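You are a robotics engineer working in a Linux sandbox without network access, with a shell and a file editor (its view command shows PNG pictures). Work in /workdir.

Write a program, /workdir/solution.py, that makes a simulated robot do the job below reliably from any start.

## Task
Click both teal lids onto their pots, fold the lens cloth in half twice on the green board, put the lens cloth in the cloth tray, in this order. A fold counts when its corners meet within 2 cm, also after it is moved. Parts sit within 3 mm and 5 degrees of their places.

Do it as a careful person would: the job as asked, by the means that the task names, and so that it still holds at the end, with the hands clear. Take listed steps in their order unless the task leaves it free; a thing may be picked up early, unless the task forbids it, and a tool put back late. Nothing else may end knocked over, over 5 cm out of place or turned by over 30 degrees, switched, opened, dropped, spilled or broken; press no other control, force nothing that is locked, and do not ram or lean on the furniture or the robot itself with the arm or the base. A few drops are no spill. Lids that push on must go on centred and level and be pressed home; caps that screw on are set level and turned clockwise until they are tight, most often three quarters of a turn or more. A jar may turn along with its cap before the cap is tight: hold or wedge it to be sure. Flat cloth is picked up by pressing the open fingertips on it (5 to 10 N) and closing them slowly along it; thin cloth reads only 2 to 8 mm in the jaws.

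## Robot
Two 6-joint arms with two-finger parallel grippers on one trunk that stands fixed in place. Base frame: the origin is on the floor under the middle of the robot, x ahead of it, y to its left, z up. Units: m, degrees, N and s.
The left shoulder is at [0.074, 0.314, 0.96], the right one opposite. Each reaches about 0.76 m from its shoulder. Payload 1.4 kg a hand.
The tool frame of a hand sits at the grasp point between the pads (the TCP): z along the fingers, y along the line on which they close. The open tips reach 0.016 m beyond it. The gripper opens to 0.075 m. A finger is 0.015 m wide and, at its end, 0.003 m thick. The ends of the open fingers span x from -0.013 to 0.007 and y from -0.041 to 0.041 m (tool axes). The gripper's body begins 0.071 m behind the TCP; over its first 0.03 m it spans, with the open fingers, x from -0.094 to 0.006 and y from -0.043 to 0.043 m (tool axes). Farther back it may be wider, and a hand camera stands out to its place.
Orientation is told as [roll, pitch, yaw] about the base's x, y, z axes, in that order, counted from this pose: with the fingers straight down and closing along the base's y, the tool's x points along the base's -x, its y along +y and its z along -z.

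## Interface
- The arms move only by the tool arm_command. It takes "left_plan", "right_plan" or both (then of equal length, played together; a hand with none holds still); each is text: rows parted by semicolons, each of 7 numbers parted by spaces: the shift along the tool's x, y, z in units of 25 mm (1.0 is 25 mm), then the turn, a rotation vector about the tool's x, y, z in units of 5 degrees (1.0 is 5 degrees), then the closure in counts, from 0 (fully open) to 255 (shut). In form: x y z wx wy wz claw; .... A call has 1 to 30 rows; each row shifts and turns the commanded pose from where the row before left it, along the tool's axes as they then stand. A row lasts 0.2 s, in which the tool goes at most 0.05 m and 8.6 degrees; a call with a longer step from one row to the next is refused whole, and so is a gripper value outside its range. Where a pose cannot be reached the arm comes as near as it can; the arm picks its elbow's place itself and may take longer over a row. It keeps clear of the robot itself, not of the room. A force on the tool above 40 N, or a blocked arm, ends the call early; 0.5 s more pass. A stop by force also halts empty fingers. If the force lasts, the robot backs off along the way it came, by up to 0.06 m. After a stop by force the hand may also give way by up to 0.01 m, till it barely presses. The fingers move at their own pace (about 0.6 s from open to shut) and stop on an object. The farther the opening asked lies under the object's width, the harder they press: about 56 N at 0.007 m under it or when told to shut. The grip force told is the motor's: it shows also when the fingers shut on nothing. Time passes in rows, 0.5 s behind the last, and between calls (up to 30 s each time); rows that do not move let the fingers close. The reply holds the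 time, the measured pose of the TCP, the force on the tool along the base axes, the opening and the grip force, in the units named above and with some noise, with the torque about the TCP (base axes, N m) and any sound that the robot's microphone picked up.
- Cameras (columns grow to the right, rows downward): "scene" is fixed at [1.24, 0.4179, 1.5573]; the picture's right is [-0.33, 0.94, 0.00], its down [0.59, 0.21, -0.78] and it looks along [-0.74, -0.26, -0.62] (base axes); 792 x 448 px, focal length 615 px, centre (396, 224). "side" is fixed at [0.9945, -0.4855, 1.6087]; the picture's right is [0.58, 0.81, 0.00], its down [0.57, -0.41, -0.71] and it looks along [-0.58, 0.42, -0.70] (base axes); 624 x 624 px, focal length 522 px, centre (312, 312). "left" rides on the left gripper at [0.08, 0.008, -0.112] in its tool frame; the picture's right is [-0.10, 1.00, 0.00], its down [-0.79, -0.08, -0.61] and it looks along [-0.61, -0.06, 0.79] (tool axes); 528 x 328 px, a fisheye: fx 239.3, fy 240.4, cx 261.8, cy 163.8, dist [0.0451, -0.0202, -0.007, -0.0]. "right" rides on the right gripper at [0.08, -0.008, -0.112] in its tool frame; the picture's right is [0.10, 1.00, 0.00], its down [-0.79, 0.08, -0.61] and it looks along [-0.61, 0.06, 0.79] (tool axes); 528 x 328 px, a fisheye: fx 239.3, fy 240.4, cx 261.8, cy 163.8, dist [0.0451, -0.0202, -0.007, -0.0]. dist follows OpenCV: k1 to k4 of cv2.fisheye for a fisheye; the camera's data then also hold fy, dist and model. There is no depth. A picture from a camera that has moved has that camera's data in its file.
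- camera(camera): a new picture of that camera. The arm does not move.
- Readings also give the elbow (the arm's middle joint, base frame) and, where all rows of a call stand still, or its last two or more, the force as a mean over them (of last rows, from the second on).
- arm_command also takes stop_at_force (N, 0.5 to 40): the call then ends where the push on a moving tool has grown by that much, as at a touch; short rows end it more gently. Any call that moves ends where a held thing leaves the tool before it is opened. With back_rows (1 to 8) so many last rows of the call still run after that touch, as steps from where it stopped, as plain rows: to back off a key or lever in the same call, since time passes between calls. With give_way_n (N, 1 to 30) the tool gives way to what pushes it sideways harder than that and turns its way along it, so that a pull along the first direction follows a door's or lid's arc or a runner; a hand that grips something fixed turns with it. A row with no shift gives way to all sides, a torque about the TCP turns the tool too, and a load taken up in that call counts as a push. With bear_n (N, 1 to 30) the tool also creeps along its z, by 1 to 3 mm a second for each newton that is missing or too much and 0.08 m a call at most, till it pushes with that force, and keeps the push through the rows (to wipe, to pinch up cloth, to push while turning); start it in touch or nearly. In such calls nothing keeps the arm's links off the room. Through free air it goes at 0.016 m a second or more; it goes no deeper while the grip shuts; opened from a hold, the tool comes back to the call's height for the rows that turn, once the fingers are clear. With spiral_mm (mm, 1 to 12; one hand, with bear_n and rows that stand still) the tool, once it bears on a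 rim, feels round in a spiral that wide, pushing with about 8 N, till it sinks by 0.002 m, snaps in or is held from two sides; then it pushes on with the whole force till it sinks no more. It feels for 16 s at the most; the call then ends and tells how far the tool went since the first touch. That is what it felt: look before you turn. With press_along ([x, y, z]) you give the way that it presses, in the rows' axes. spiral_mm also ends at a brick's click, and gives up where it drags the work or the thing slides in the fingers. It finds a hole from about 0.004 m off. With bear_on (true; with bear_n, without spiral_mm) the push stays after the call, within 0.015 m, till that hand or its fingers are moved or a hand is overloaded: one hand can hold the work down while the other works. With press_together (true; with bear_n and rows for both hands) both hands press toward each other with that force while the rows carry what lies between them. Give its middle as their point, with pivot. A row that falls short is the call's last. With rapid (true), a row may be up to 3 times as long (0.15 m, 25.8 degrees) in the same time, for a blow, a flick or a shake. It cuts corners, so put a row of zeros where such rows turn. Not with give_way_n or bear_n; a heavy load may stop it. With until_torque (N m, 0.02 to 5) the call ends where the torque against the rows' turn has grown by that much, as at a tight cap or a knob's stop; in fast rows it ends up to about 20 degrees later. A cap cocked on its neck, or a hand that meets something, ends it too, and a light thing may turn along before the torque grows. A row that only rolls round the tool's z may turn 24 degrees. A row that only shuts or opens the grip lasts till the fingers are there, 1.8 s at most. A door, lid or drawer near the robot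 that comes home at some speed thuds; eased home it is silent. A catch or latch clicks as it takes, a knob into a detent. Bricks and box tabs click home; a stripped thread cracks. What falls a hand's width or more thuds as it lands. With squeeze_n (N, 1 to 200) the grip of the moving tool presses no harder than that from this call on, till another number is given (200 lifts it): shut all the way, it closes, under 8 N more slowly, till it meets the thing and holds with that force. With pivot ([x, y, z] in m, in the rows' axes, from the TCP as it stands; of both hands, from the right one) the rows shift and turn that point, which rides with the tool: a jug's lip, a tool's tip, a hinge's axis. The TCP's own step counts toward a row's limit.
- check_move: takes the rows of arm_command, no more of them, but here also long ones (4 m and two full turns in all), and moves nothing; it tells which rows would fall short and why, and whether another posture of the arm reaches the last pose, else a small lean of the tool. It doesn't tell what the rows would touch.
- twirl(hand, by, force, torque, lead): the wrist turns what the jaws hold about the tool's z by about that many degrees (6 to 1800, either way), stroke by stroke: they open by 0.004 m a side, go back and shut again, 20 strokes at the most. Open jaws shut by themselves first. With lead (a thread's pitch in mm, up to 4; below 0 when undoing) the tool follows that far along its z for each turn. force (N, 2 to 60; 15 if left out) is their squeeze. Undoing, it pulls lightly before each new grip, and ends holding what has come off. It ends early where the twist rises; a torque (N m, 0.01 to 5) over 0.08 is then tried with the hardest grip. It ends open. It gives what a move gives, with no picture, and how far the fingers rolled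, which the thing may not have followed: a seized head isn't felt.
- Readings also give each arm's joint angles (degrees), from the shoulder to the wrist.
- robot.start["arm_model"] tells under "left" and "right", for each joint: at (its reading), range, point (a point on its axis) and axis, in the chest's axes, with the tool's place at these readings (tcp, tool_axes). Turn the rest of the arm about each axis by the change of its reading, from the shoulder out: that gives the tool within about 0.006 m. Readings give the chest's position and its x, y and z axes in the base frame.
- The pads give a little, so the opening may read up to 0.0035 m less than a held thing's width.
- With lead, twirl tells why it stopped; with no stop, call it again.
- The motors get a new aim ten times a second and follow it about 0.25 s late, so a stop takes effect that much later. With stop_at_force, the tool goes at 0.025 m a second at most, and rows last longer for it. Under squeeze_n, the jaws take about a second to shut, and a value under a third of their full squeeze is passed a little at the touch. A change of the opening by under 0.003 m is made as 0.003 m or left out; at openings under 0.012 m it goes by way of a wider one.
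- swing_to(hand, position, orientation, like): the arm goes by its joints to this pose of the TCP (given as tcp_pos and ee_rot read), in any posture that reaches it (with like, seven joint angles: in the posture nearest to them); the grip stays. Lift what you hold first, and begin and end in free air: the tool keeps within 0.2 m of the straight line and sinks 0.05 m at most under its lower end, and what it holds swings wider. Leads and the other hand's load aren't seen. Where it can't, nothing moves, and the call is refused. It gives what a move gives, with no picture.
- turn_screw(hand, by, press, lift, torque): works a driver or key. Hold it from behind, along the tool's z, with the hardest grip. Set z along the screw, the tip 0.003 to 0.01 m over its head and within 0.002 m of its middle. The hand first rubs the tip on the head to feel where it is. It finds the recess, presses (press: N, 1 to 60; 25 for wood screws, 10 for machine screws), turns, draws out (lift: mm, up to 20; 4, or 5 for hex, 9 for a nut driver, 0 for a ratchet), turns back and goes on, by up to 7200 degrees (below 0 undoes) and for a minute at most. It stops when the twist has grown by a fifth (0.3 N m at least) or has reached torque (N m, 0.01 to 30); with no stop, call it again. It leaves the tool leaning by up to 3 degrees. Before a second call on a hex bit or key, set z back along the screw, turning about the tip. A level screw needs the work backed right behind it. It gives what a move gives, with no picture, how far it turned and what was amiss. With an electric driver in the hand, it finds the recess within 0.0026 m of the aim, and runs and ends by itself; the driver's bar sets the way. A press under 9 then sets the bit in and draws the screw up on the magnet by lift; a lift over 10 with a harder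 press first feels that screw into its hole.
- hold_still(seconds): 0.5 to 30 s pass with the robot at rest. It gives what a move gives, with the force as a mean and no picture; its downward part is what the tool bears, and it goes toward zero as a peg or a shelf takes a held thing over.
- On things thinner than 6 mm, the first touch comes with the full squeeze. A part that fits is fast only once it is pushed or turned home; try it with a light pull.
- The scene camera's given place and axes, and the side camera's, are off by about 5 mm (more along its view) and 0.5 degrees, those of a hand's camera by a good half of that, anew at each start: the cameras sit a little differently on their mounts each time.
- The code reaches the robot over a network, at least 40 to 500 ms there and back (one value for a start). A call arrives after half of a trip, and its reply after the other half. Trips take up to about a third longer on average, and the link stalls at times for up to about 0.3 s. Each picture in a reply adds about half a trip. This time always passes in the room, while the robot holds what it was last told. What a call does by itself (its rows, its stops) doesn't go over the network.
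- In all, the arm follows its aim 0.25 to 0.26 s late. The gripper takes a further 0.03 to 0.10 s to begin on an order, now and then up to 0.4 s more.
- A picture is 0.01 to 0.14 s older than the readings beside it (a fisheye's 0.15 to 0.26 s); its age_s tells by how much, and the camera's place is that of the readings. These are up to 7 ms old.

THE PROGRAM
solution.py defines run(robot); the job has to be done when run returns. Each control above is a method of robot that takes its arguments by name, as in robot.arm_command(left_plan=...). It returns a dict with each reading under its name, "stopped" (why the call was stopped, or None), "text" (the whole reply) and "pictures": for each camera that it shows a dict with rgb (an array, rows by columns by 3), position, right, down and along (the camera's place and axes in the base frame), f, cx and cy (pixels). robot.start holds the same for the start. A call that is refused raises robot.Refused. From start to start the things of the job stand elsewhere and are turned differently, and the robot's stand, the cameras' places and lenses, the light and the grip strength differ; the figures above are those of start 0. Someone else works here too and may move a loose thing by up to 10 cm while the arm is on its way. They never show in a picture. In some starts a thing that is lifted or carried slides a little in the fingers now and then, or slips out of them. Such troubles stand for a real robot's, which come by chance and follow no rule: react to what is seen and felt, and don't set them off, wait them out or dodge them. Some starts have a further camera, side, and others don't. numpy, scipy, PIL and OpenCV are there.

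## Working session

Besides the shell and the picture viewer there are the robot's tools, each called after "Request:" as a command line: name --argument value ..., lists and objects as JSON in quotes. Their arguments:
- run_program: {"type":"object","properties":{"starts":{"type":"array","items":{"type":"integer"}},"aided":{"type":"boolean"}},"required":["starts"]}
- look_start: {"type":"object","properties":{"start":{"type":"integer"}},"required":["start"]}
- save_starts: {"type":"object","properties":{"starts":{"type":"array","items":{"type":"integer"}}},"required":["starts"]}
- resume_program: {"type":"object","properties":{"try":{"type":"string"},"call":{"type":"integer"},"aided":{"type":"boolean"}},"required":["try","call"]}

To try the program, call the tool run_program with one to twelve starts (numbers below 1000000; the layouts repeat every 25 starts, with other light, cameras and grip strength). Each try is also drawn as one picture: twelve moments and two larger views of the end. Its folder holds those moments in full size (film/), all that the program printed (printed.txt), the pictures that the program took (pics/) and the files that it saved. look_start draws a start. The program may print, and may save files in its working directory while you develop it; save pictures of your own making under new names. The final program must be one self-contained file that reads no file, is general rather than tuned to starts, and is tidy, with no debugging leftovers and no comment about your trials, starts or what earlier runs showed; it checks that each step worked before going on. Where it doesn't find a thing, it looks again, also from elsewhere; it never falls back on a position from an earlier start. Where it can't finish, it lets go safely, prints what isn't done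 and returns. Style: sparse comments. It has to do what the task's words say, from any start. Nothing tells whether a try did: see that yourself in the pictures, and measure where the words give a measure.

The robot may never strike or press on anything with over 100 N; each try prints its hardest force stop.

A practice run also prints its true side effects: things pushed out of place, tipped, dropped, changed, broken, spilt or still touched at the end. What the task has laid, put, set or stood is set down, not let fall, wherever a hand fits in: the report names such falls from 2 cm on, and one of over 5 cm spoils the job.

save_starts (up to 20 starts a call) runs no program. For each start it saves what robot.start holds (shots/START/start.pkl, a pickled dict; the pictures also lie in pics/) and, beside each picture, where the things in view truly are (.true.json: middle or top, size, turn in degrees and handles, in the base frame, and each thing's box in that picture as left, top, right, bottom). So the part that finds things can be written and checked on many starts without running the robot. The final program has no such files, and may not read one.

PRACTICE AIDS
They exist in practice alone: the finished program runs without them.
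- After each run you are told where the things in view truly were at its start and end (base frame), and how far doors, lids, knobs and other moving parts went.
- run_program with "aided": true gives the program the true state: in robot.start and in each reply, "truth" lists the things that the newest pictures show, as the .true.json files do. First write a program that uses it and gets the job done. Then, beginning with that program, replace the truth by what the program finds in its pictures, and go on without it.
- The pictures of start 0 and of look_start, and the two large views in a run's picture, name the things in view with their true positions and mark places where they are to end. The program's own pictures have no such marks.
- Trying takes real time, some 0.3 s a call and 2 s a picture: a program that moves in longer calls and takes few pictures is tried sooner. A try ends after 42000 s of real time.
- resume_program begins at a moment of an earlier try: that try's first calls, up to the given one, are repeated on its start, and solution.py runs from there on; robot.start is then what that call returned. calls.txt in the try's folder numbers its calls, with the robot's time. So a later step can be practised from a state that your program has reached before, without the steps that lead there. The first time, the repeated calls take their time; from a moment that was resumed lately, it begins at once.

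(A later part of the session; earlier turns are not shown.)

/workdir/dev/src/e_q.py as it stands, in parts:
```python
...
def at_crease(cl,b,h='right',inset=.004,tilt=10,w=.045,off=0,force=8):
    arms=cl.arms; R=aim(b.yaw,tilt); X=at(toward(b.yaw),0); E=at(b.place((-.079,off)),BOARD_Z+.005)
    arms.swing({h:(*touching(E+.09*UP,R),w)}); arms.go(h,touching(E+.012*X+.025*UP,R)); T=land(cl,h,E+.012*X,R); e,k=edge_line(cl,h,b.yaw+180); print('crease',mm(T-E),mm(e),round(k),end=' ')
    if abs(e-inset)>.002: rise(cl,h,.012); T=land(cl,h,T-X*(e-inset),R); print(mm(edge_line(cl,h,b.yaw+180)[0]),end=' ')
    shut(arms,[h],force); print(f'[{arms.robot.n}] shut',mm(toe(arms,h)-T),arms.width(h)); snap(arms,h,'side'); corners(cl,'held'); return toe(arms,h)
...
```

Request:
resume_program --try "041_start4" --call 80 --aided true

```text
start 4: the program ran to its end; ended at 201 s after 44 calls; force stops 0; side effects: none; picture: runs/071_start4/film.png
truly, at the start (base frame, m): lens pad holder middle [0.509, 0.213, 0.774], turned 112.0 degrees; teal lid middle [0.382, 0.276, 0.756], turned -100.0 degrees; teal lid middle [0.393, 0.153, 0.756], turned -74.0 degrees; lens cloth middle [0.418, -0.41, 0.772], its own corners [[0.516, -0.393, 0.751], [0.463, -0.47, 0.752], [0.437, -0.455, 0.792], [0.312, -0.302, 0.751]], 30% lying open; green board top [0.468, -0.102, 0.762], turned -84.0 degrees; cloth tray top [0.385, 0.45, 0.754], turned -92.0 degrees; cloth tray middle [0.385, 0.45, 0.76], turned -92.0 degrees; green board middle [0.468, -0.102, 0.756], turned -84.0 degrees; memory chip middle [0.604, 0.594, 0.757], turned -90.0 degrees; microchip middle [0.604, 0.646, 0.757], turned -90.0 degrees
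truly, at the end (base frame, m): lens pad holder middle [0.509, 0.213, 0.774], turned 112.0 degrees; teal lid middle [0.382, 0.276, 0.756], turned -100.0 degrees; teal lid middle [0.393, 0.153, 0.756], turned -74.0 degrees; lens cloth middle [0.415, -0.111, 0.764], its own corners [[0.475, 0.051, 0.764], [0.475, 0.052, 0.763], [0.498, -0.264, 0.763], [0.499, -0.262, 0.764]], 50% lying open; green board top [0.468, -0.102, 0.762], turned -84.0 degrees; cloth tray top [0.385, 0.45, 0.754], turned -92.0 degrees; cloth tray middle [0.385, 0.45, 0.76], turned -92.0 degrees; antistatic bag middle [0.33, -0.66, 0.761], turned -100.0 degrees; relay middle [0.599, -0.396, 0.765], turned -82.0 degrees; antistatic bag middle [0.5, -0.635, 0.77], turned -78.0 degrees; terminal block middle [0.607, -0.438, 0.76], turned -82.0 degrees; capacitor middle [0.614, -0.479, 0.77], turned -82.0 degrees; open parts tray middle [0.625, -0.435, 0.767], turned -82.0 degrees; relay middle [0.635, -0.391, 0.765], turned -82.0 degrees; green board middle [0.468, -0.102, 0.756], turned -84.0 degrees; terminal block middle [0.639, -0.433, 0.76], turned -82.0 degrees
crease [11, 1, 1] 13 0 -3 [21] shut [2, 5, 1] 0.0
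held [[-12, 157, 0], [-12, 158, -1], [11, -158, -1], [12, -156, 0]] z 2
up [[-12, 157, 0], [-12, 158, -1], [11, -158, -1], [12, -156, 0]] z 2
hang [[-12, 157, 0], [-12, 158, -1], [11, -158, -1], [12, -156, 0]] z 2
[42] t200 quarter GAP 317 rel [[-12, 157], [-12, 158], [11, -158], [12, -156]] open 0.5 top 18
box [171, 323] at [-58, -3] yaw -1.5 fill 0.96
```

```bash
cd /workdir/dev; rm -f s1.png; LAST=10 PX=260 python3 z.py 071 5 360 0.45
```

```text
(no output)
```

View /workdir/dev/s1.png

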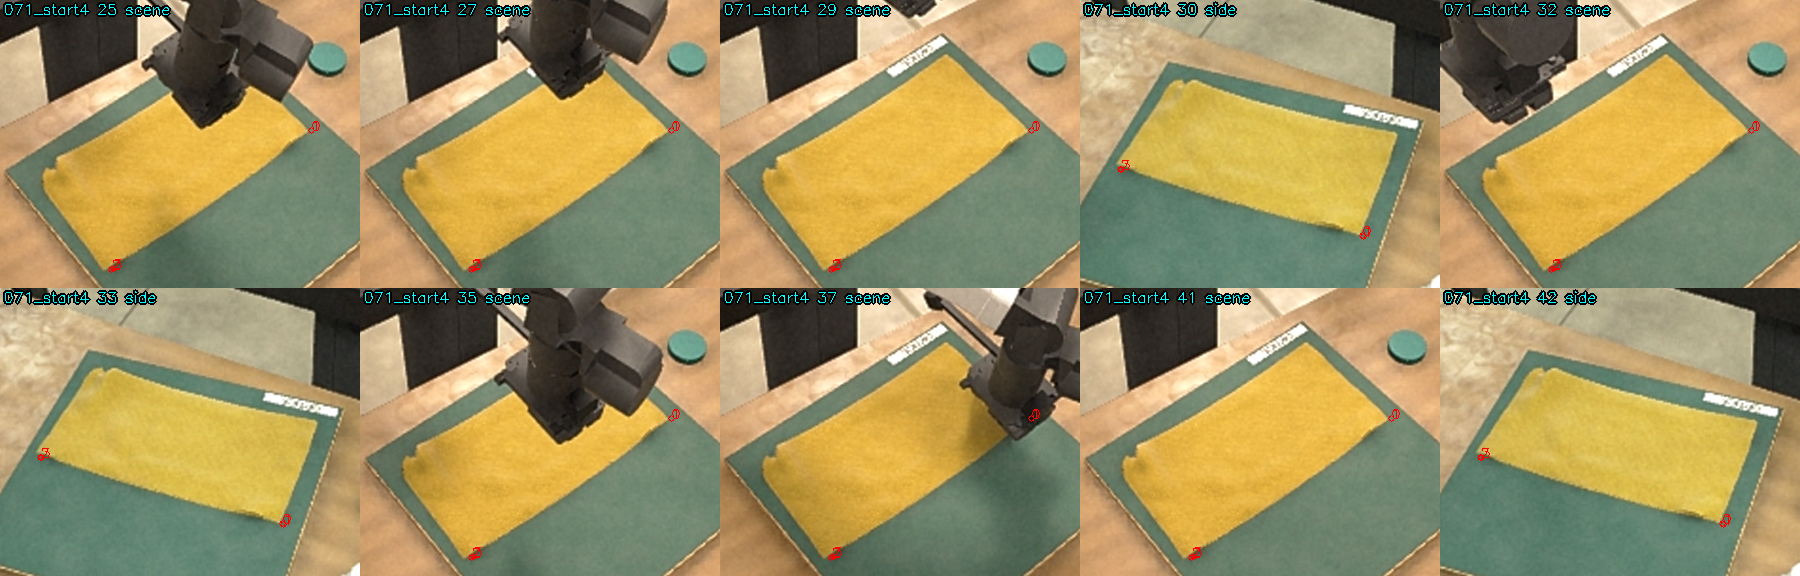

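```bash
cd /workdir/dev; sed -i 's/if abs(e-inset)>.002: rise(cl,h,.012); T=land(cl,h,T-X\*(e-inset),R)/if abs(e-inset)>.004: rise(cl,h,.012); T=land(cl,h,T-X*(e-inset)*.7,R)/' src/e_q.py; ./x 'b=true_box(cl); P=at_crease(cl,b,tilt=25,inset=.012); diamond(cl,b,P,tilt=25)'
```

```text
built
```

Request:
resume_program --try "041_start4" --call 80 --aided true

```text
start 4: the program ran to its end; ended at 194 s after 36 calls; force stops 0; side effects: none; picture: runs/072_start4/film.png
truly, at the start (base frame, m): lens pad holder middle [0.509, 0.213, 0.774], turned 112.0 degrees; teal lid middle [0.382, 0.276, 0.756], turned -100.0 degrees; teal lid middle [0.393, 0.153, 0.756], turned -74.0 degrees; lens cloth middle [0.418, -0.41, 0.772], its own corners [[0.516, -0.393, 0.751], [0.463, -0.47, 0.752], [0.437, -0.455, 0.792], [0.312, -0.302, 0.751]], 30% lying open; green board top [0.468, -0.102, 0.762], turned -84.0 degrees; cloth tray top [0.385, 0.45, 0.754], turned -92.0 degrees; cloth tray middle [0.385, 0.45, 0.76], turned -92.0 degrees; green board middle [0.468, -0.102, 0.756], turned -84.0 degrees; memory chip middle [0.604, 0.594, 0.757], turned -90.0 degrees; microchip middle [0.604, 0.646, 0.757], turned -90.0 degrees
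truly, at the end (base frame, m): lens pad holder middle [0.509, 0.213, 0.774], turned 112.0 degrees; teal lid middle [0.382, 0.276, 0.756], turned -100.0 degrees; teal lid middle [0.393, 0.153, 0.756], turned -74.0 degrees; lens cloth middle [0.422, -0.074, 0.774], its own corners [[0.479, -0.15, 0.765], [0.403, -0.173, 0.767], [0.417, -0.186, 0.763], [0.483, -0.154, 0.763]], 25% lying open; green board top [0.468, -0.102, 0.762], turned -84.0 degrees; cloth tray top [0.385, 0.45, 0.754], turned -92.0 degrees; cloth tray middle [0.385, 0.45, 0.76], turned -92.0 degrees; antistatic bag middle [0.33, -0.66, 0.761], turned -100.0 degrees; relay middle [0.599, -0.396, 0.765], turned -82.0 degrees; antistatic bag middle [0.5, -0.635, 0.77], turned -78.0 degrees; terminal block middle [0.607, -0.438, 0.76], turned -82.0 degrees; capacitor middle [0.614, -0.479, 0.77], turned -82.0 degrees; open parts tray middle [0.625, -0.435, 0.767], turned -82.0 degrees; relay middle [0.635, -0.391, 0.765], turned -82.0 degrees; green board middle [0.468, -0.102, 0.756], turned -84.0 degrees; terminal block middle [0.639, -0.433, 0.76], turned -82.0 degrees
crease [13, 2, 1] 14 0 [13] shut [3, -2, 1] 0.0017
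held [[-15, 151, 0], [-11, 157, -1], [18, -158, -1], [9, -148, 1]] z 2
up [[31, -3, 13], [-34, 10, -13], [-27, 1, -19], [32, -10, 20]] z 47
hang [[35, -8, 14], [-36, 15, -14], [-32, 4, -20], [34, -11, 21]] z 43
[34] t193 quarter GAP 82 rel [[33, 16], [-42, -7], [-29, -20], [37, 12]] open 0.25 top 29
box [171, 194] at [-50, 24] yaw 39.0 fill 0.79
```

```bash
cd /workdir/dev; rm -f s1.png; LAST=10 PX=260 python3 z.py 072 5 360 0.45
```

```text
(no output)
```

View /workdir/dev/s1.png

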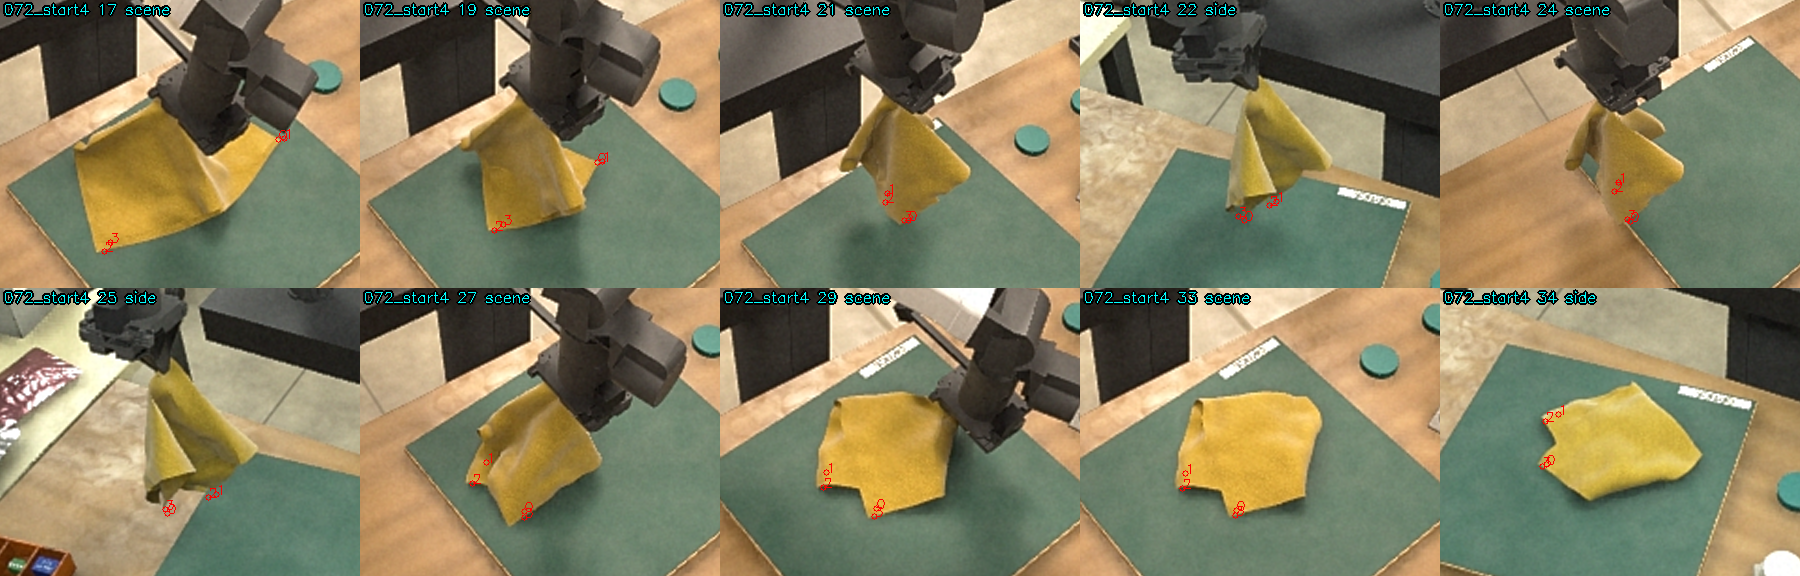

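```bash
cd /workdir/dev; ls; wc -l src/*.py e_q.py; cat src/a_geo.py src/b_robot.py
```

```text
b
build.sh
c1.png
c2.png
cal
cal.pkl
cal1.py
cal2.py
col1.py
crop.py
crops.py
dl.py
lg.py
s1.png
s2.png
sheet.py
show.py
src
t1.py
t10.py
t11.py
t12.py
t13.py
t14.py
t15.py
t16.py
t17.py
t2.py
t3.py
t4.py
t5.py
t6.py
t7.py
t8.py
t9.py
top.py
truths.py
x
z.py
zz.py
   325 src/a_geo.py
   247 src/b_robot.py
    81 src/base0.py
   347 src/c_lids.py
    28 src/cam0.py
    95 src/d_see.py
    60 src/dbg.py
    10 src/e_a.py
     7 src/e_b.py
    10 src/e_c.py
    17 src/e_cal.py
     9 src/e_cal2.py
    15 src/e_d.py
     5 src/e_d2.py
     5 src/e_l.py
    19 src/e_l2.py
     2 src/e_p.py
   104 src/e_p0.py
   104 src/e_q.py
   220 src/e_q_old.py
     7 src/e_s.py
   230 src/f_cloth.py
   181 src/f_old.py
    47 src/x_util.py
  2175 total
"""Click both lids onto their pots, spread and fold the lens cloth twice, and lay it in its tray."""
import cv2
import numpy as np
from scipy import ndimage
from scipy.optimize import least_squares
from scipy.spatial.transform import Rotation

HANDS = ("left", "right")
OTHER = {"left": "right", "right": "left"}

# Sizes of the bench and of the things on it, in metres.
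TABLE_Z = 0.750
BOARD_Z = 0.762
BOARD_HALF = np.array([0.17, 0.18])

# The arm's geometry; the fingertips are given in the tool frame.
BASE = {"left": np.array([0.06, 0.3, 0.96]), "right": np.array([0.06, -0.3, 0.96])}
SHOULDER, UPPER_ARM, FOREARM, WRIST, ELBOW_ZERO = 0.02, 0.264, 0.2522, 0.074, 13.77
TOOL = np.array([0.044, 0.0, 0.1667])
TIP = np.array([-0.003, 0.0, 0.016])
FULL_WIDTH = 0.075
STIFFNESS = np.array([80, 80, 80, 10, 10, 10])  # N m a radian

UP = np.array([0.0, 0.0, 1.0])
DOWN = np.diag([-1.0, 1.0, -1.0])


class Trouble(Exception):
    """A step could not be done."""


# ---------------------------------------------------------------- geometry

def vec(*values):
    return np.array(values, float)


def norm(v):
    return np.linalg.norm(v, axis=-1)


def unit(v):
    v = np.asarray(v, float)
    return v / (norm(v)[..., None] + 1e-12)


def at(xy, z):
    return vec(xy[0], xy[1], z)


def across(v):
    return vec(-v[1], v[0])


def bearing(v):
    return np.degrees(np.arctan2(v[1], v[0]))


def toward(degrees):
    return vec(np.cos(np.radians(degrees)), np.sin(np.radians(degrees)))


def wrap(degrees, period=360):
    return (degrees + period / 2) % period - period / 2


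def rot_exp(v):
    return Rotation.from_rotvec(v).as_matrix()


def rot_log(R):
    return Rotation.from_matrix(R).as_rotvec()


def rot_x(degrees):
    c, s = toward(degrees)
    return np.array([[1, 0, 0], [0, c, -s], [0, s, c]])


def rot_y(degrees):
    c, s = toward(degrees)
    return np.array([[c, 0, s], [0, 1, 0], [-s, 0, c]])


def rot_z(degrees):
    c, s = toward(degrees)
    return np.array([[c, -s, 0], [s, c, 0], [0, 0, 1]])


def nearest_rotation(M):
    u, _, v = np.linalg.svd(np.asarray(M, float))
    return u @ v


def aim(yaw, tilt=0.0):
    """Tool axes with level jaws, the fingers leaning by tilt from straight down toward yaw."""
    return rot_z(yaw) @ rot_y(-tilt) @ DOWN


def heading(hand, p):
    return bearing(np.asarray(p)[:2] - BASE[hand][:2])


def forward(hand, q):
    """TCP pose for the joints (heading, shoulder, elbow, pitch, side, roll), and the links' ends."""
    joints = [vec(SHOULDER, 0, 0)]
    for length, angle in ((UPPER_ARM, q[1]), (FOREARM, q[1] + q[2] - ELBOW_ZERO), (WRIST, q[1] + q[2] + q[3])):
        c, s = toward(angle)
        joints.append(joints[-1] + length * vec(s, 0, c))
    turn = rot_z(q[0])
    joints = BASE[hand] + np.array(joints) @ turn.T
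    R = turn @ rot_y(q[1] + q[2] + q[3] - 180) @ rot_x(q[4]) @ rot_z(-q[5]) @ DOWN
    return joints[-1] + R @ TOOL, R, joints


def inverse(hand, p, R):
    """Joints for a TCP pose, and how much farther the arm could stretch."""
    w = p - R @ TOOL - BASE[hand]
    turn = np.arctan2(w[1], w[0])
    out, side = vec(np.cos(turn), np.sin(turn), 0), vec(-np.sin(turn), np.cos(turn), 0)
    pitch = np.arctan2(R[:, 2] @ out, R[2, 2]) % (2 * np.pi)
    lean = np.arcsin(np.clip(R[:, 2] @ side, -1, 1))
    r, u = w @ out - SHOULDER - WRIST * np.sin(pitch), w[2] - WRIST * np.cos(pitch)
    span = np.hypot(r, u)
    bend = np.arccos(np.clip((span ** 2 - UPPER_ARM ** 2 - FOREARM ** 2) / (2 * UPPER_ARM * FOREARM), -1, 1))
    shoulder = np.arctan2(r, u) - np.arctan2(FOREARM * np.sin(bend), UPPER_ARM + FOREARM * np.cos(bend))
    axis = UP * np.sin(pitch) - out * np.cos(pitch)
    roll = np.arctan2(R[:, 1] @ axis, -R[:, 0] @ axis)
    q = np.degrees([turn, shoulder, bend, pitch - shoulder - bend, lean, roll])
    return q + vec(0, 0, ELBOW_ZERO, -ELBOW_ZERO, 0, 0), UPPER_ARM + FOREARM - span


def leeway(hand, p, R):
    """Least distance from a limit of the arm, in degrees or millimetres; below 0 is out of reach."""
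    q, slack = inverse(hand, p, R)
    return min(slack * 1000 - 7, 112 - q[1], 168 - q[2], 84 - abs(q[3]), 82 - abs(q[4]), 110 - abs(q[5]))


def with_tip_at(p, R):
    return p - R @ TIP, R


def pushing(hand, p, R, force):
    """The pose to ask of the soft joints so that fingertips resting in this pose push with that force."""
    if not np.any(force):
        return p, R
    q = inverse(hand, p, R)[0]
    tips = np.array([P + Q @ TIP for P, Q, _ in (forward(hand, q + d) for d in 0.01 * np.eye(7, 6))])
    levers = (tips[:6] - tips[6]) / np.radians(0.01)
    return forward(hand, q + np.degrees(levers @ force / STIFFNESS))[:2]


def between(a, b, t):
    return a[0] + (b[0] - a[0]) * t, a[1] @ rot_exp(rot_log(a[1].T @ b[1]) * t)


def rows_needed(a, b, step, turn):
    angle = np.degrees(norm(rot_log(a[1].T @ b[1])))
    return max(1, int(np.ceil(max(norm(b[0] - a[0]) / step, angle / turn))))


class ArmModel:
    """Maps what the motors read to where the hand and its camera truly are."""

    # Joint offsets (degrees), sag (degrees a metre of lever), camera shift (mm), camera turn (degrees).
    USUAL = vec(0, 0, 0, 0, 0, 0, 1.8, 1.5, 2.2, 0, 0, 0, 0, 0, 0)
    SPREAD = vec(1.5, 1.5, 2, 3, 3, 4, 1, 1, 1, 2.5, 2.5, 2.5, 0.25, 0.25, 0.25)

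    def __init__(self, hand, start):
        self.hand = hand
        self.errors = self.USUAL.copy()
        model, picture = start["arm_model"][hand], View(start["pictures"][hand])
        p, R = np.add(model["tcp"], start["chest position"]), nearest_rotation(np.transpose(model["tool_axes"]))
        self.mount = R.T @ (picture.p - p), R.T @ picture.R

    def joint_errors(self, q):
        p, R, joints = forward(self.hand, q)
        out = toward(q[0])
        shoulder, elbow, wrist, load = (x[:2] @ out for x in (*joints[:3], p - 0.1 * R[:, 2]))
        levers = vec((elbow + load) / 2 - shoulder, load - elbow, load - wrist)
        return self.errors[:6] + np.r_[0, self.errors[6:9] * levers, 0, 0]

    def true(self, p, R):
        q = inverse(self.hand, p, R)[0]
        return forward(self.hand, q + self.joint_errors(q))[:2]

    def read(self, p, R):
        q = inverse(self.hand, p, R)[0]
        return forward(self.hand, q - self.joint_errors(q))[:2]

    def camera_mount(self):
        return self.mount[0] + self.errors[9:12] / 1000, rot_exp(np.radians(self.errors[12:])) @ self.mount[1]

    def true_tool(self, camera_p, camera_R):
        R = camera_R @ self.mount[1].T
        return self.true(camera_p - R @ self.mount[0], R)

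    def true_camera(self, camera_p, camera_R):
        p, R = self.true_tool(camera_p, camera_R)
        shift, turn = self.camera_mount()
        return p + R @ shift, R @ turn


# ---------------------------------------------------------------- pictures

class View:
    """A picture with its camera."""

    def __init__(self, picture):
        self.rgb = np.ascontiguousarray(picture["rgb"])
        self.height, self.width = self.rgb.shape[:2]
        self.p = np.array(picture["position"], float)
        self.R = nearest_rotation(np.transpose([picture["right"], picture["down"], picture["along"]]))
        self.told = self.p, self.R
        self.focal = vec(picture["f"], picture.get("fy", picture["f"]))
        self.centre = vec(picture["cx"], picture["cy"]) - 0.5
        self.fisheye = picture.get("model") == "fisheye"
        self.dist = np.array(picture.get("dist", np.zeros(4)), float)
        self.tool = None

    def bend(self, angle):
        q, k = angle * angle, self.dist
        return angle * (1 + q * (k[0] + q * (k[1] + q * (k[2] + q * k[3]))))

    def pixel(self, points):
        X = (np.asarray(points, float) - self.p) @ self.R
        if not self.fisheye:
            return X[..., :2] / np.maximum(X[..., 2:], 1e-3) * self.focal + self.centre
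        r = norm(X[..., :2]) + 1e-12
        scale = self.bend(np.minimum(np.arctan2(r, X[..., 2]), 1.45)) / r
        return X[..., :2] * scale[..., None] * self.focal + self.centre

    def own_rays(self, pixels):
        m = (np.asarray(pixels, float) - self.centre) / self.focal
        if not self.fisheye:
            return unit(np.concatenate([m, np.ones_like(m[..., :1])], -1))
        r = np.minimum(norm(m), 1.35) + 1e-12
        angle = r
        for _ in range(8):
            angle = angle + r - self.bend(angle)
        return np.concatenate([unit(m) * np.sin(angle)[..., None], np.cos(angle)[..., None]], -1)

    def rays(self, pixels):
        return self.own_rays(pixels) @ self.R.T

    def on_level(self, pixels, z):
        d = self.rays(pixels)
        return self.p + d * ((z - self.p[2]) / np.minimum(d[..., 2], -1e-3))[..., None]

    def inside(self, pixels, border=2):
        ok = np.all((pixels >= border) & (pixels <= vec(self.width, self.height) - 1 - border), -1)
        return ok & (norm((pixels - self.centre) / self.focal) < 1.08) if self.fisheye else ok

    def sample(self, image, pixels):
        pixels = np.asarray(pixels)
        return ndimage.map_coordinates(image, [pixels[..., 1], pixels[..., 0]], order=1, mode="nearest")

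    def smooth(self, sigma=0.7):
        return cv2.GaussianBlur(self.rgb.astype(np.float32), (0, 0), sigma)


def hues(image):
    """Log ratios of green to red and of blue to green."""
    logs = np.log(np.asarray(image, np.float32) + 6)
    return logs[..., 1] - logs[..., 0], logs[..., 2] - logs[..., 1]


class Plan:
    """A level grid on which pictures are redrawn as seen from straight above."""

    def __init__(self, low, high, cell):
        self.low, self.cell = np.asarray(low, float), cell
        self.shape = tuple(np.ceil((np.asarray(high) - self.low) / cell).astype(int)[::-1])
        self.xy = self.place(np.indices(self.shape)[::-1].transpose(1, 2, 0))

    def place(self, cells):
        return self.low + np.asarray(cells) * self.cell

    def index(self, xy):
        return (np.asarray(xy) - self.low) / self.cell

    def draw(self, view, image, z):
        pixels = view.pixel(np.dstack([self.xy, np.zeros(self.shape) + z])).astype(np.float32)
        return cv2.remap(image, pixels, None, cv2.INTER_LINEAR), view.inside(pixels)


def blobs(mask, least):
    """Connected parts of a mask with at least so many cells, the largest first."""
    count, labels, stats, _ = cv2.connectedComponentsWithStats(mask.astype(np.uint8))
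    order = sorted(range(1, count), key=lambda k: -stats[k, 4])
    return [labels == k for k in order if stats[k, 4] >= least]


def outline(mask):
    return max(cv2.findContours(mask.astype(np.uint8), cv2.RETR_EXTERNAL, cv2.CHAIN_APPROX_NONE)[0], key=len)[:, 0]


def disc(radius):
    return cv2.getStructuringElement(cv2.MORPH_ELLIPSE, (2 * radius + 1, 2 * radius + 1))


def opened(mask, radius):
    return cv2.morphologyEx(mask.astype(np.uint8), cv2.MORPH_OPEN, disc(radius)) > 0


def closed(mask, radius):
    return cv2.morphologyEx(mask.astype(np.uint8), cv2.MORPH_CLOSE, disc(radius)) > 0


def edge_points(view, mask, level, reach=4):
    """Sub-pixel outline of a mask where level falls, with the colours inside and outside of it."""
    points = outline(mask).astype(float)
    along = unit(np.roll(points, -4, 0) - np.roll(points, 4, 0))
    outward = np.c_[-along[:, 1], along[:, 0]]
    steps = np.arange(-reach, reach + 0.01, 0.25)
    profile = view.sample(level, points[:, None] + steps[:, None] * outward[:, None])
    middle = (profile[:, :4].mean(1) + profile[:, -4:].mean(1)) / 2
    i, n = np.maximum((profile < middle[:, None]).argmax(1), 1), np.arange(len(points))
    part = np.clip((profile[n, i - 1] - middle) / (profile[n, i - 1] - profile[n, i] + 1e-9), 0, 1)
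    points = points + outward * (steps[i - 1] + 0.25 * part)[:, None]
    image = view.smooth()
    inner, outer = (np.stack([view.sample(image[..., k], points + s * reach * outward) for k in range(3)], -1)
                    for s in (-1, 1))
    keep = view.inside(points, reach)
    return points[keep], inner[keep], outer[keep]


# ---------------------------------------------------------------- the robot

class Arms:
    """Moves the hands through true poses and takes pictures with corrected cameras."""

    def __init__(self, robot):
        self.robot = robot
        self.reply = robot.start
        self.models = {hand: ArmModel(hand, robot.start) for hand in HANDS}
        self.fixed = [name for name in robot.start["pictures"] if name not in HANDS]
        self.fixed_poses = {}
        self.asked = {hand: self.reading(hand) for hand in HANDS}
        self.opening = {hand: FULL_WIDTH if self.width(hand) > 0.07 else 0.0 for hand in HANDS}
        self.push = {hand: np.zeros(3) for hand in HANDS}
        self.heard = ""

    def reading(self, hand):
        turn = Rotation.from_euler("xyz", self.reply[hand + "_ee_rot"], degrees=True).as_matrix()
        return np.array(self.reply[hand + "_tcp_pos"], float), turn @ DOWN

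    def pose(self, hand):
        return self.models[hand].true(*self.reading(hand))

    def aimed(self, hand):
        return self.models[hand].true(*self.asked[hand])

    def tip(self, hand):
        p, R = self.pose(hand)
        return p + R @ TIP

    def width(self, hand):
        return self.reply[hand + "_width"]

    def force(self, hand):
        return np.array(self.reply.get(hand + "_mean force", self.reply[hand + "_force"]), float)

    def correct(self, name, view):
        if name in HANDS:
            view.tool = self.models[name].true_tool(*view.told)
            view.p, view.R = self.models[name].true_camera(*view.told)
        elif name in self.fixed_poses:
            view.p, view.R = self.fixed_poses[name]
        return view

    def look(self, name):
        return self.correct(name, View(self.robot.camera(camera=name)["pictures"][name]))

    def send(self, rows, **options):
        plans = {hand + "_plan": ";".join(
            " ".join(f"{v:.4f}" for v in np.r_[shift / 0.025, np.degrees(turn) / 5])
            + f" {round(255 * (1 - opening / FULL_WIDTH))}" for shift, turn, opening in steps)
            for hand, steps in rows.items()}
        self.reply = self.robot.arm_command(**plans, **options)
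        self.heard += str(self.reply.get("heard", ""))
        for hand, steps in rows.items():
            self.opening[hand] = steps[-1][2]
            if self.reply["stopped"] or "bear_n" in options:
                self.asked[hand], self.push[hand] = self.reading(hand), np.zeros(3)
        return self.reply["stopped"]

    def follow(self, paths, **options):
        """Play lists of (position, axes, opening), one row each; returns why it stopped, if it did."""
        now, steps = {hand: self.asked[hand] for hand in paths}, []
        for row in zip(*paths.values()):
            ends = {hand: self.models[hand].read(*goal[:2]) for hand, goal in zip(paths, row)}
            count = max(rows_needed(now[hand], ends[hand], 0.049, 8.4) for hand in paths)
            steps += [{hand: (*between(now[hand], ends[hand], i / count), goal[2]) for hand, goal in zip(paths, row)}
                      for i in range(1, count + 1)]
            now = ends
        now = dict(self.asked)
        for first in range(0, len(steps), 30):
            rows = {hand: [] for hand in paths}
            for step in steps[first:first + 30]:
                for hand, (P, Q, opening) in step.items():
                    p, R = now[hand]
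                    rows[hand].append((R.T @ (P - p), rot_log(R.T @ Q), opening))
                    now[hand] = P, Q
            stopped = self.send(rows, **options)
            if stopped:
                print('  STOP', self.robot.n, stopped[:90], [self.width(h) for h in paths])  # DEBUG
                break
        for hand in paths:
            # The commanded pose is not told, so its estimate is drawn toward the readings.
            off = norm(now[hand][0] - self.reading(hand)[0]) + 1e-6
            trust = 1.0 if stopped or "bear_n" in options else max(0.25, 1 - 0.003 / off)
            self.asked[hand] = between(now[hand], self.reading(hand), trust)
        return stopped

    def move(self, goals, step=0.04, turn=7.5, rest=0, **options):
        """Straight legs through goals, which hold for each hand a list of (position, axes[, opening])."""
        paths = {hand: [] for hand in goals}
        now = {hand: (*self.aimed(hand), self.opening[hand]) for hand in goals}
        for leg in zip(*goals.values()):
            count = max(rows_needed(now[hand], goal, step, turn) for hand, goal in zip(goals, leg))
            for hand, goal in zip(goals, leg):
                opening = goal[2] if len(goal) > 2 else now[hand][2]
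                paths[hand] += [(*between(now[hand], goal, i / count), opening) for i in range(1, count + 1)]
                now[hand] = (goal[0], goal[1], opening)
        return self.follow({hand: path + path[-1:] * rest for hand, path in paths.items()}, **options)

    def go(self, hand, *goals, **options):
        return self.move({hand: goals}, **options)

    def settle(self, goals, within=0.001, tries=3):
        """Make up for what the soft joints leave the hands short of their poses."""
        for _ in range(tries):
            rows = {}
            for hand, goal in goals.items():
                (p, R), (P, Q) = self.reading(hand), self.models[hand].read(*goal[:2])
                shift, turn = R.T @ (P - p), rot_log(R.T @ Q)
                if within < norm(shift) < 0.03:
                    rows[hand] = [(0.85 * shift, 0.6 * turn.clip(-0.05, 0.05), self.opening[hand])]
            if not rows or self.send(rows):
                break
        for hand in goals:
            self.asked[hand] = self.reading(hand)

    def grip(self, openings, rows=1, **options):
        """Change the openings evenly over so many rows, with the arms still."""
        still = np.zeros(3)
        return self.send({hand: [(still, still, w) for w in np.linspace(self.opening[hand], width, rows + 1)[1:]]
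                          for hand, width in openings.items()}, **options)

    def press(self, forces, pace=1.5, rest=1):
        """Change the force with which fingertips push on what they touch, by pace newtons a row."""
        forces = {hand: np.zeros(3) + force for hand, force in forces.items()}
        count = min(28, 1 + int(max(norm(force - self.push[hand]) for hand, force in forces.items()) / pace))
        rows = {}
        for hand, force in forces.items():
            ramp = list(np.linspace(self.push[hand], force, count + 1)) + [force] * rest
            poses = [pushing(hand, *self.asked[hand], f) for f in ramp]
            rows[hand] = [(R.T @ (P - p), rot_log(R.T @ Q), self.opening[hand])
                          for (p, R), (P, Q) in zip(poses, poses[1:])]
            self.push[hand] = force
        return self.send(rows)

    def swing(self, goals, rest=0):
        """Go to poses along straight lines in the joints, which keeps within their ranges."""
        joints = {hand: (inverse(hand, *self.aimed(hand))[0], inverse(hand, *goal[:2])[0])
                  for hand, goal in goals.items()}

        def sweep(count):
            return {hand: [forward(hand, a + (b - a) * t)[:2] for t in np.linspace(0, 1, count + 1)]
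                    for hand, (a, b) in joints.items()}

        paths = sweep(max(rows_needed(a, b, 0.045 / 8, 7.8 / 8)
                          for path in sweep(8).values() for a, b in zip(path, path[1:])))
        openings = {hand: goal[2] if len(goal) > 2 else self.opening[hand] for hand, goal in goals.items()}
        return self.follow({hand: [(*pose, openings[hand]) for pose in path[1:] + path[-1:] * rest]
                            for hand, path in paths.items()})

    def park(self, *hands):
        """Draw hands back beside the trunk, out of the cameras' way."""
        self.swing({hand: forward(hand, vec(25 if hand == "left" else -25, -22, 118, 58, 0, 0))[:2] for hand in hands})


# ---------------------------------------------------------------- the board and calibration

BENCH = Plan((0.2, -0.8), (0.9, 0.85), 0.003)


class Board:
    half = BOARD_HALF

    def __init__(self, centre, yaw):
        self.centre, self.yaw = np.asarray(centre, float), yaw

    def local(self, xy):
        return (np.asarray(xy)[..., :2] - self.centre) @ rot_z(self.yaw)[:2, :2]

    def place(self, local):
        return self.centre + np.asarray(local) @ rot_z(self.yaw)[:2, :2].T

    def beyond(self, xy):
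        return (np.abs(self.local(xy)) - self.half).max(-1)

    def height(self, xy):
        return np.where(self.beyond(xy) < 0, BOARD_Z, TABLE_Z)

    def misfit(self, p, rays):
        """Angles by which rays from p miss the board's edge."""
        steep = np.maximum(-rays[:, 2], 0.05)
        reach = (p[2] - BOARD_Z) / steep
        return self.beyond(p + rays * reach[:, None]) / reach * np.sqrt(steep)


def rough_board(view):
    image, seen = BENCH.draw(view, view.smooth(), BOARD_Z)
    for part in blobs(opened((hues(image)[0] > 0.09) & seen, 4), 0.06 / BENCH.cell ** 2):
        centre, size, angle = cv2.minAreaRect(outline(part))
        if np.all(np.abs(np.array(size) * BENCH.cell - 0.35) < 0.06):
            return Board(BENCH.place(centre), wrap(angle, 90))
    return None


def board_edge(view, board):
    """Rays, in the camera's axes, to where the board's green top meets the wood."""
    image = view.smooth()
    grid = np.indices(image.shape[:2])[::-1].transpose(1, 2, 0)
    near = board.beyond(view.on_level(grid, BOARD_Z)) < 0.08
    parts = blobs(opened((hues(image)[0] > 0.08) & near, 1), 500)
    if not parts:
        return np.zeros((0, 3))
    points, inner, outer = edge_points(view, parts[0], image[..., 1] - image[..., 0])
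    return view.own_rays(points[(hues(inner)[0] > 0.1) & (hues(outer)[0] < -0.09)][::3])


def calibrate(arms, board):
    """Fit the arms' and cameras' errors, and the board's place, to pictures of the board's edge."""
    postures = ((8, 25, 80, 62, -16, -55), (4, 12, 105, 35, -12, -65), (0, 40, 62, 62, 0, 0),
                (-4, 22, 96, 35, 5, 68), (-12, 8, 95, 54, 21, 50), (0, 16, 88, 62, -4, 0))
    shots = []
    for hand in ("right", "left"):
        mirror = vec(1, 1, 1, 1, 1, 1) if hand == "right" else vec(-1, 1, 1, 1, -1, -1)
        for posture in postures:
            q = mirror * posture + vec(heading(hand, board.centre), 0, 0, 0, 0, 0)
            arms.swing({hand: forward(hand, q)[:2]}, rest=2)
            shots.append((hand, arms.look(hand)))
        arms.park(hand)
    fixed = [(name, arms.look(name)) for name in arms.fixed]
    edges = [board_edge(view, board) for _, view in shots + fixed]

    def unpack(x):
        for k, hand in enumerate(HANDS):
            arms.models[hand].errors = ArmModel.USUAL + ArmModel.SPREAD * x[3 + 15 * k:18 + 15 * k]
        for k, (name, view) in enumerate(fixed):
            shift, turn = x[33 + 6 * k:39 + 6 * k].reshape(2, 3)
            arms.fixed_poses[name] = (view.told[0] + view.told[1] @ (shift * vec(0.005, 0.005, 0.01)),
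                                      rot_exp(np.radians(0.5 * turn)) @ view.told[1])
        return Board(board.centre + 0.02 * x[:2], board.yaw + 3 * x[2])

    def misfits(x):
        fitted = unpack(x)
        views = [arms.correct(name, view) for name, view in shots + fixed]
        return [fitted.misfit(view.p, rays @ view.R.T) * view.focal[0] for view, rays in zip(views, edges)]

    def cost(x, scale):
        pixels = np.concatenate(misfits(x))
        return np.r_[0.35 * np.sign(pixels) * scale * np.sqrt(np.log1p((pixels / scale) ** 2)), x]

    x = np.zeros(33 + 6 * len(fixed))
    for scale in (12, 3, 1.2):
        x = least_squares(cost, x, args=(scale,), max_nfev=12, ftol=1e-3).x
    good = [len(m) > 30 and np.mean(np.abs(m) < 3) > 0.6 for m in misfits(x)]
    return unpack(x), all(sum(g for g, (name, _) in zip(good, shots) if name == hand) >= 5 for hand in HANDS)wc: e_q.py: No such file or directory
```

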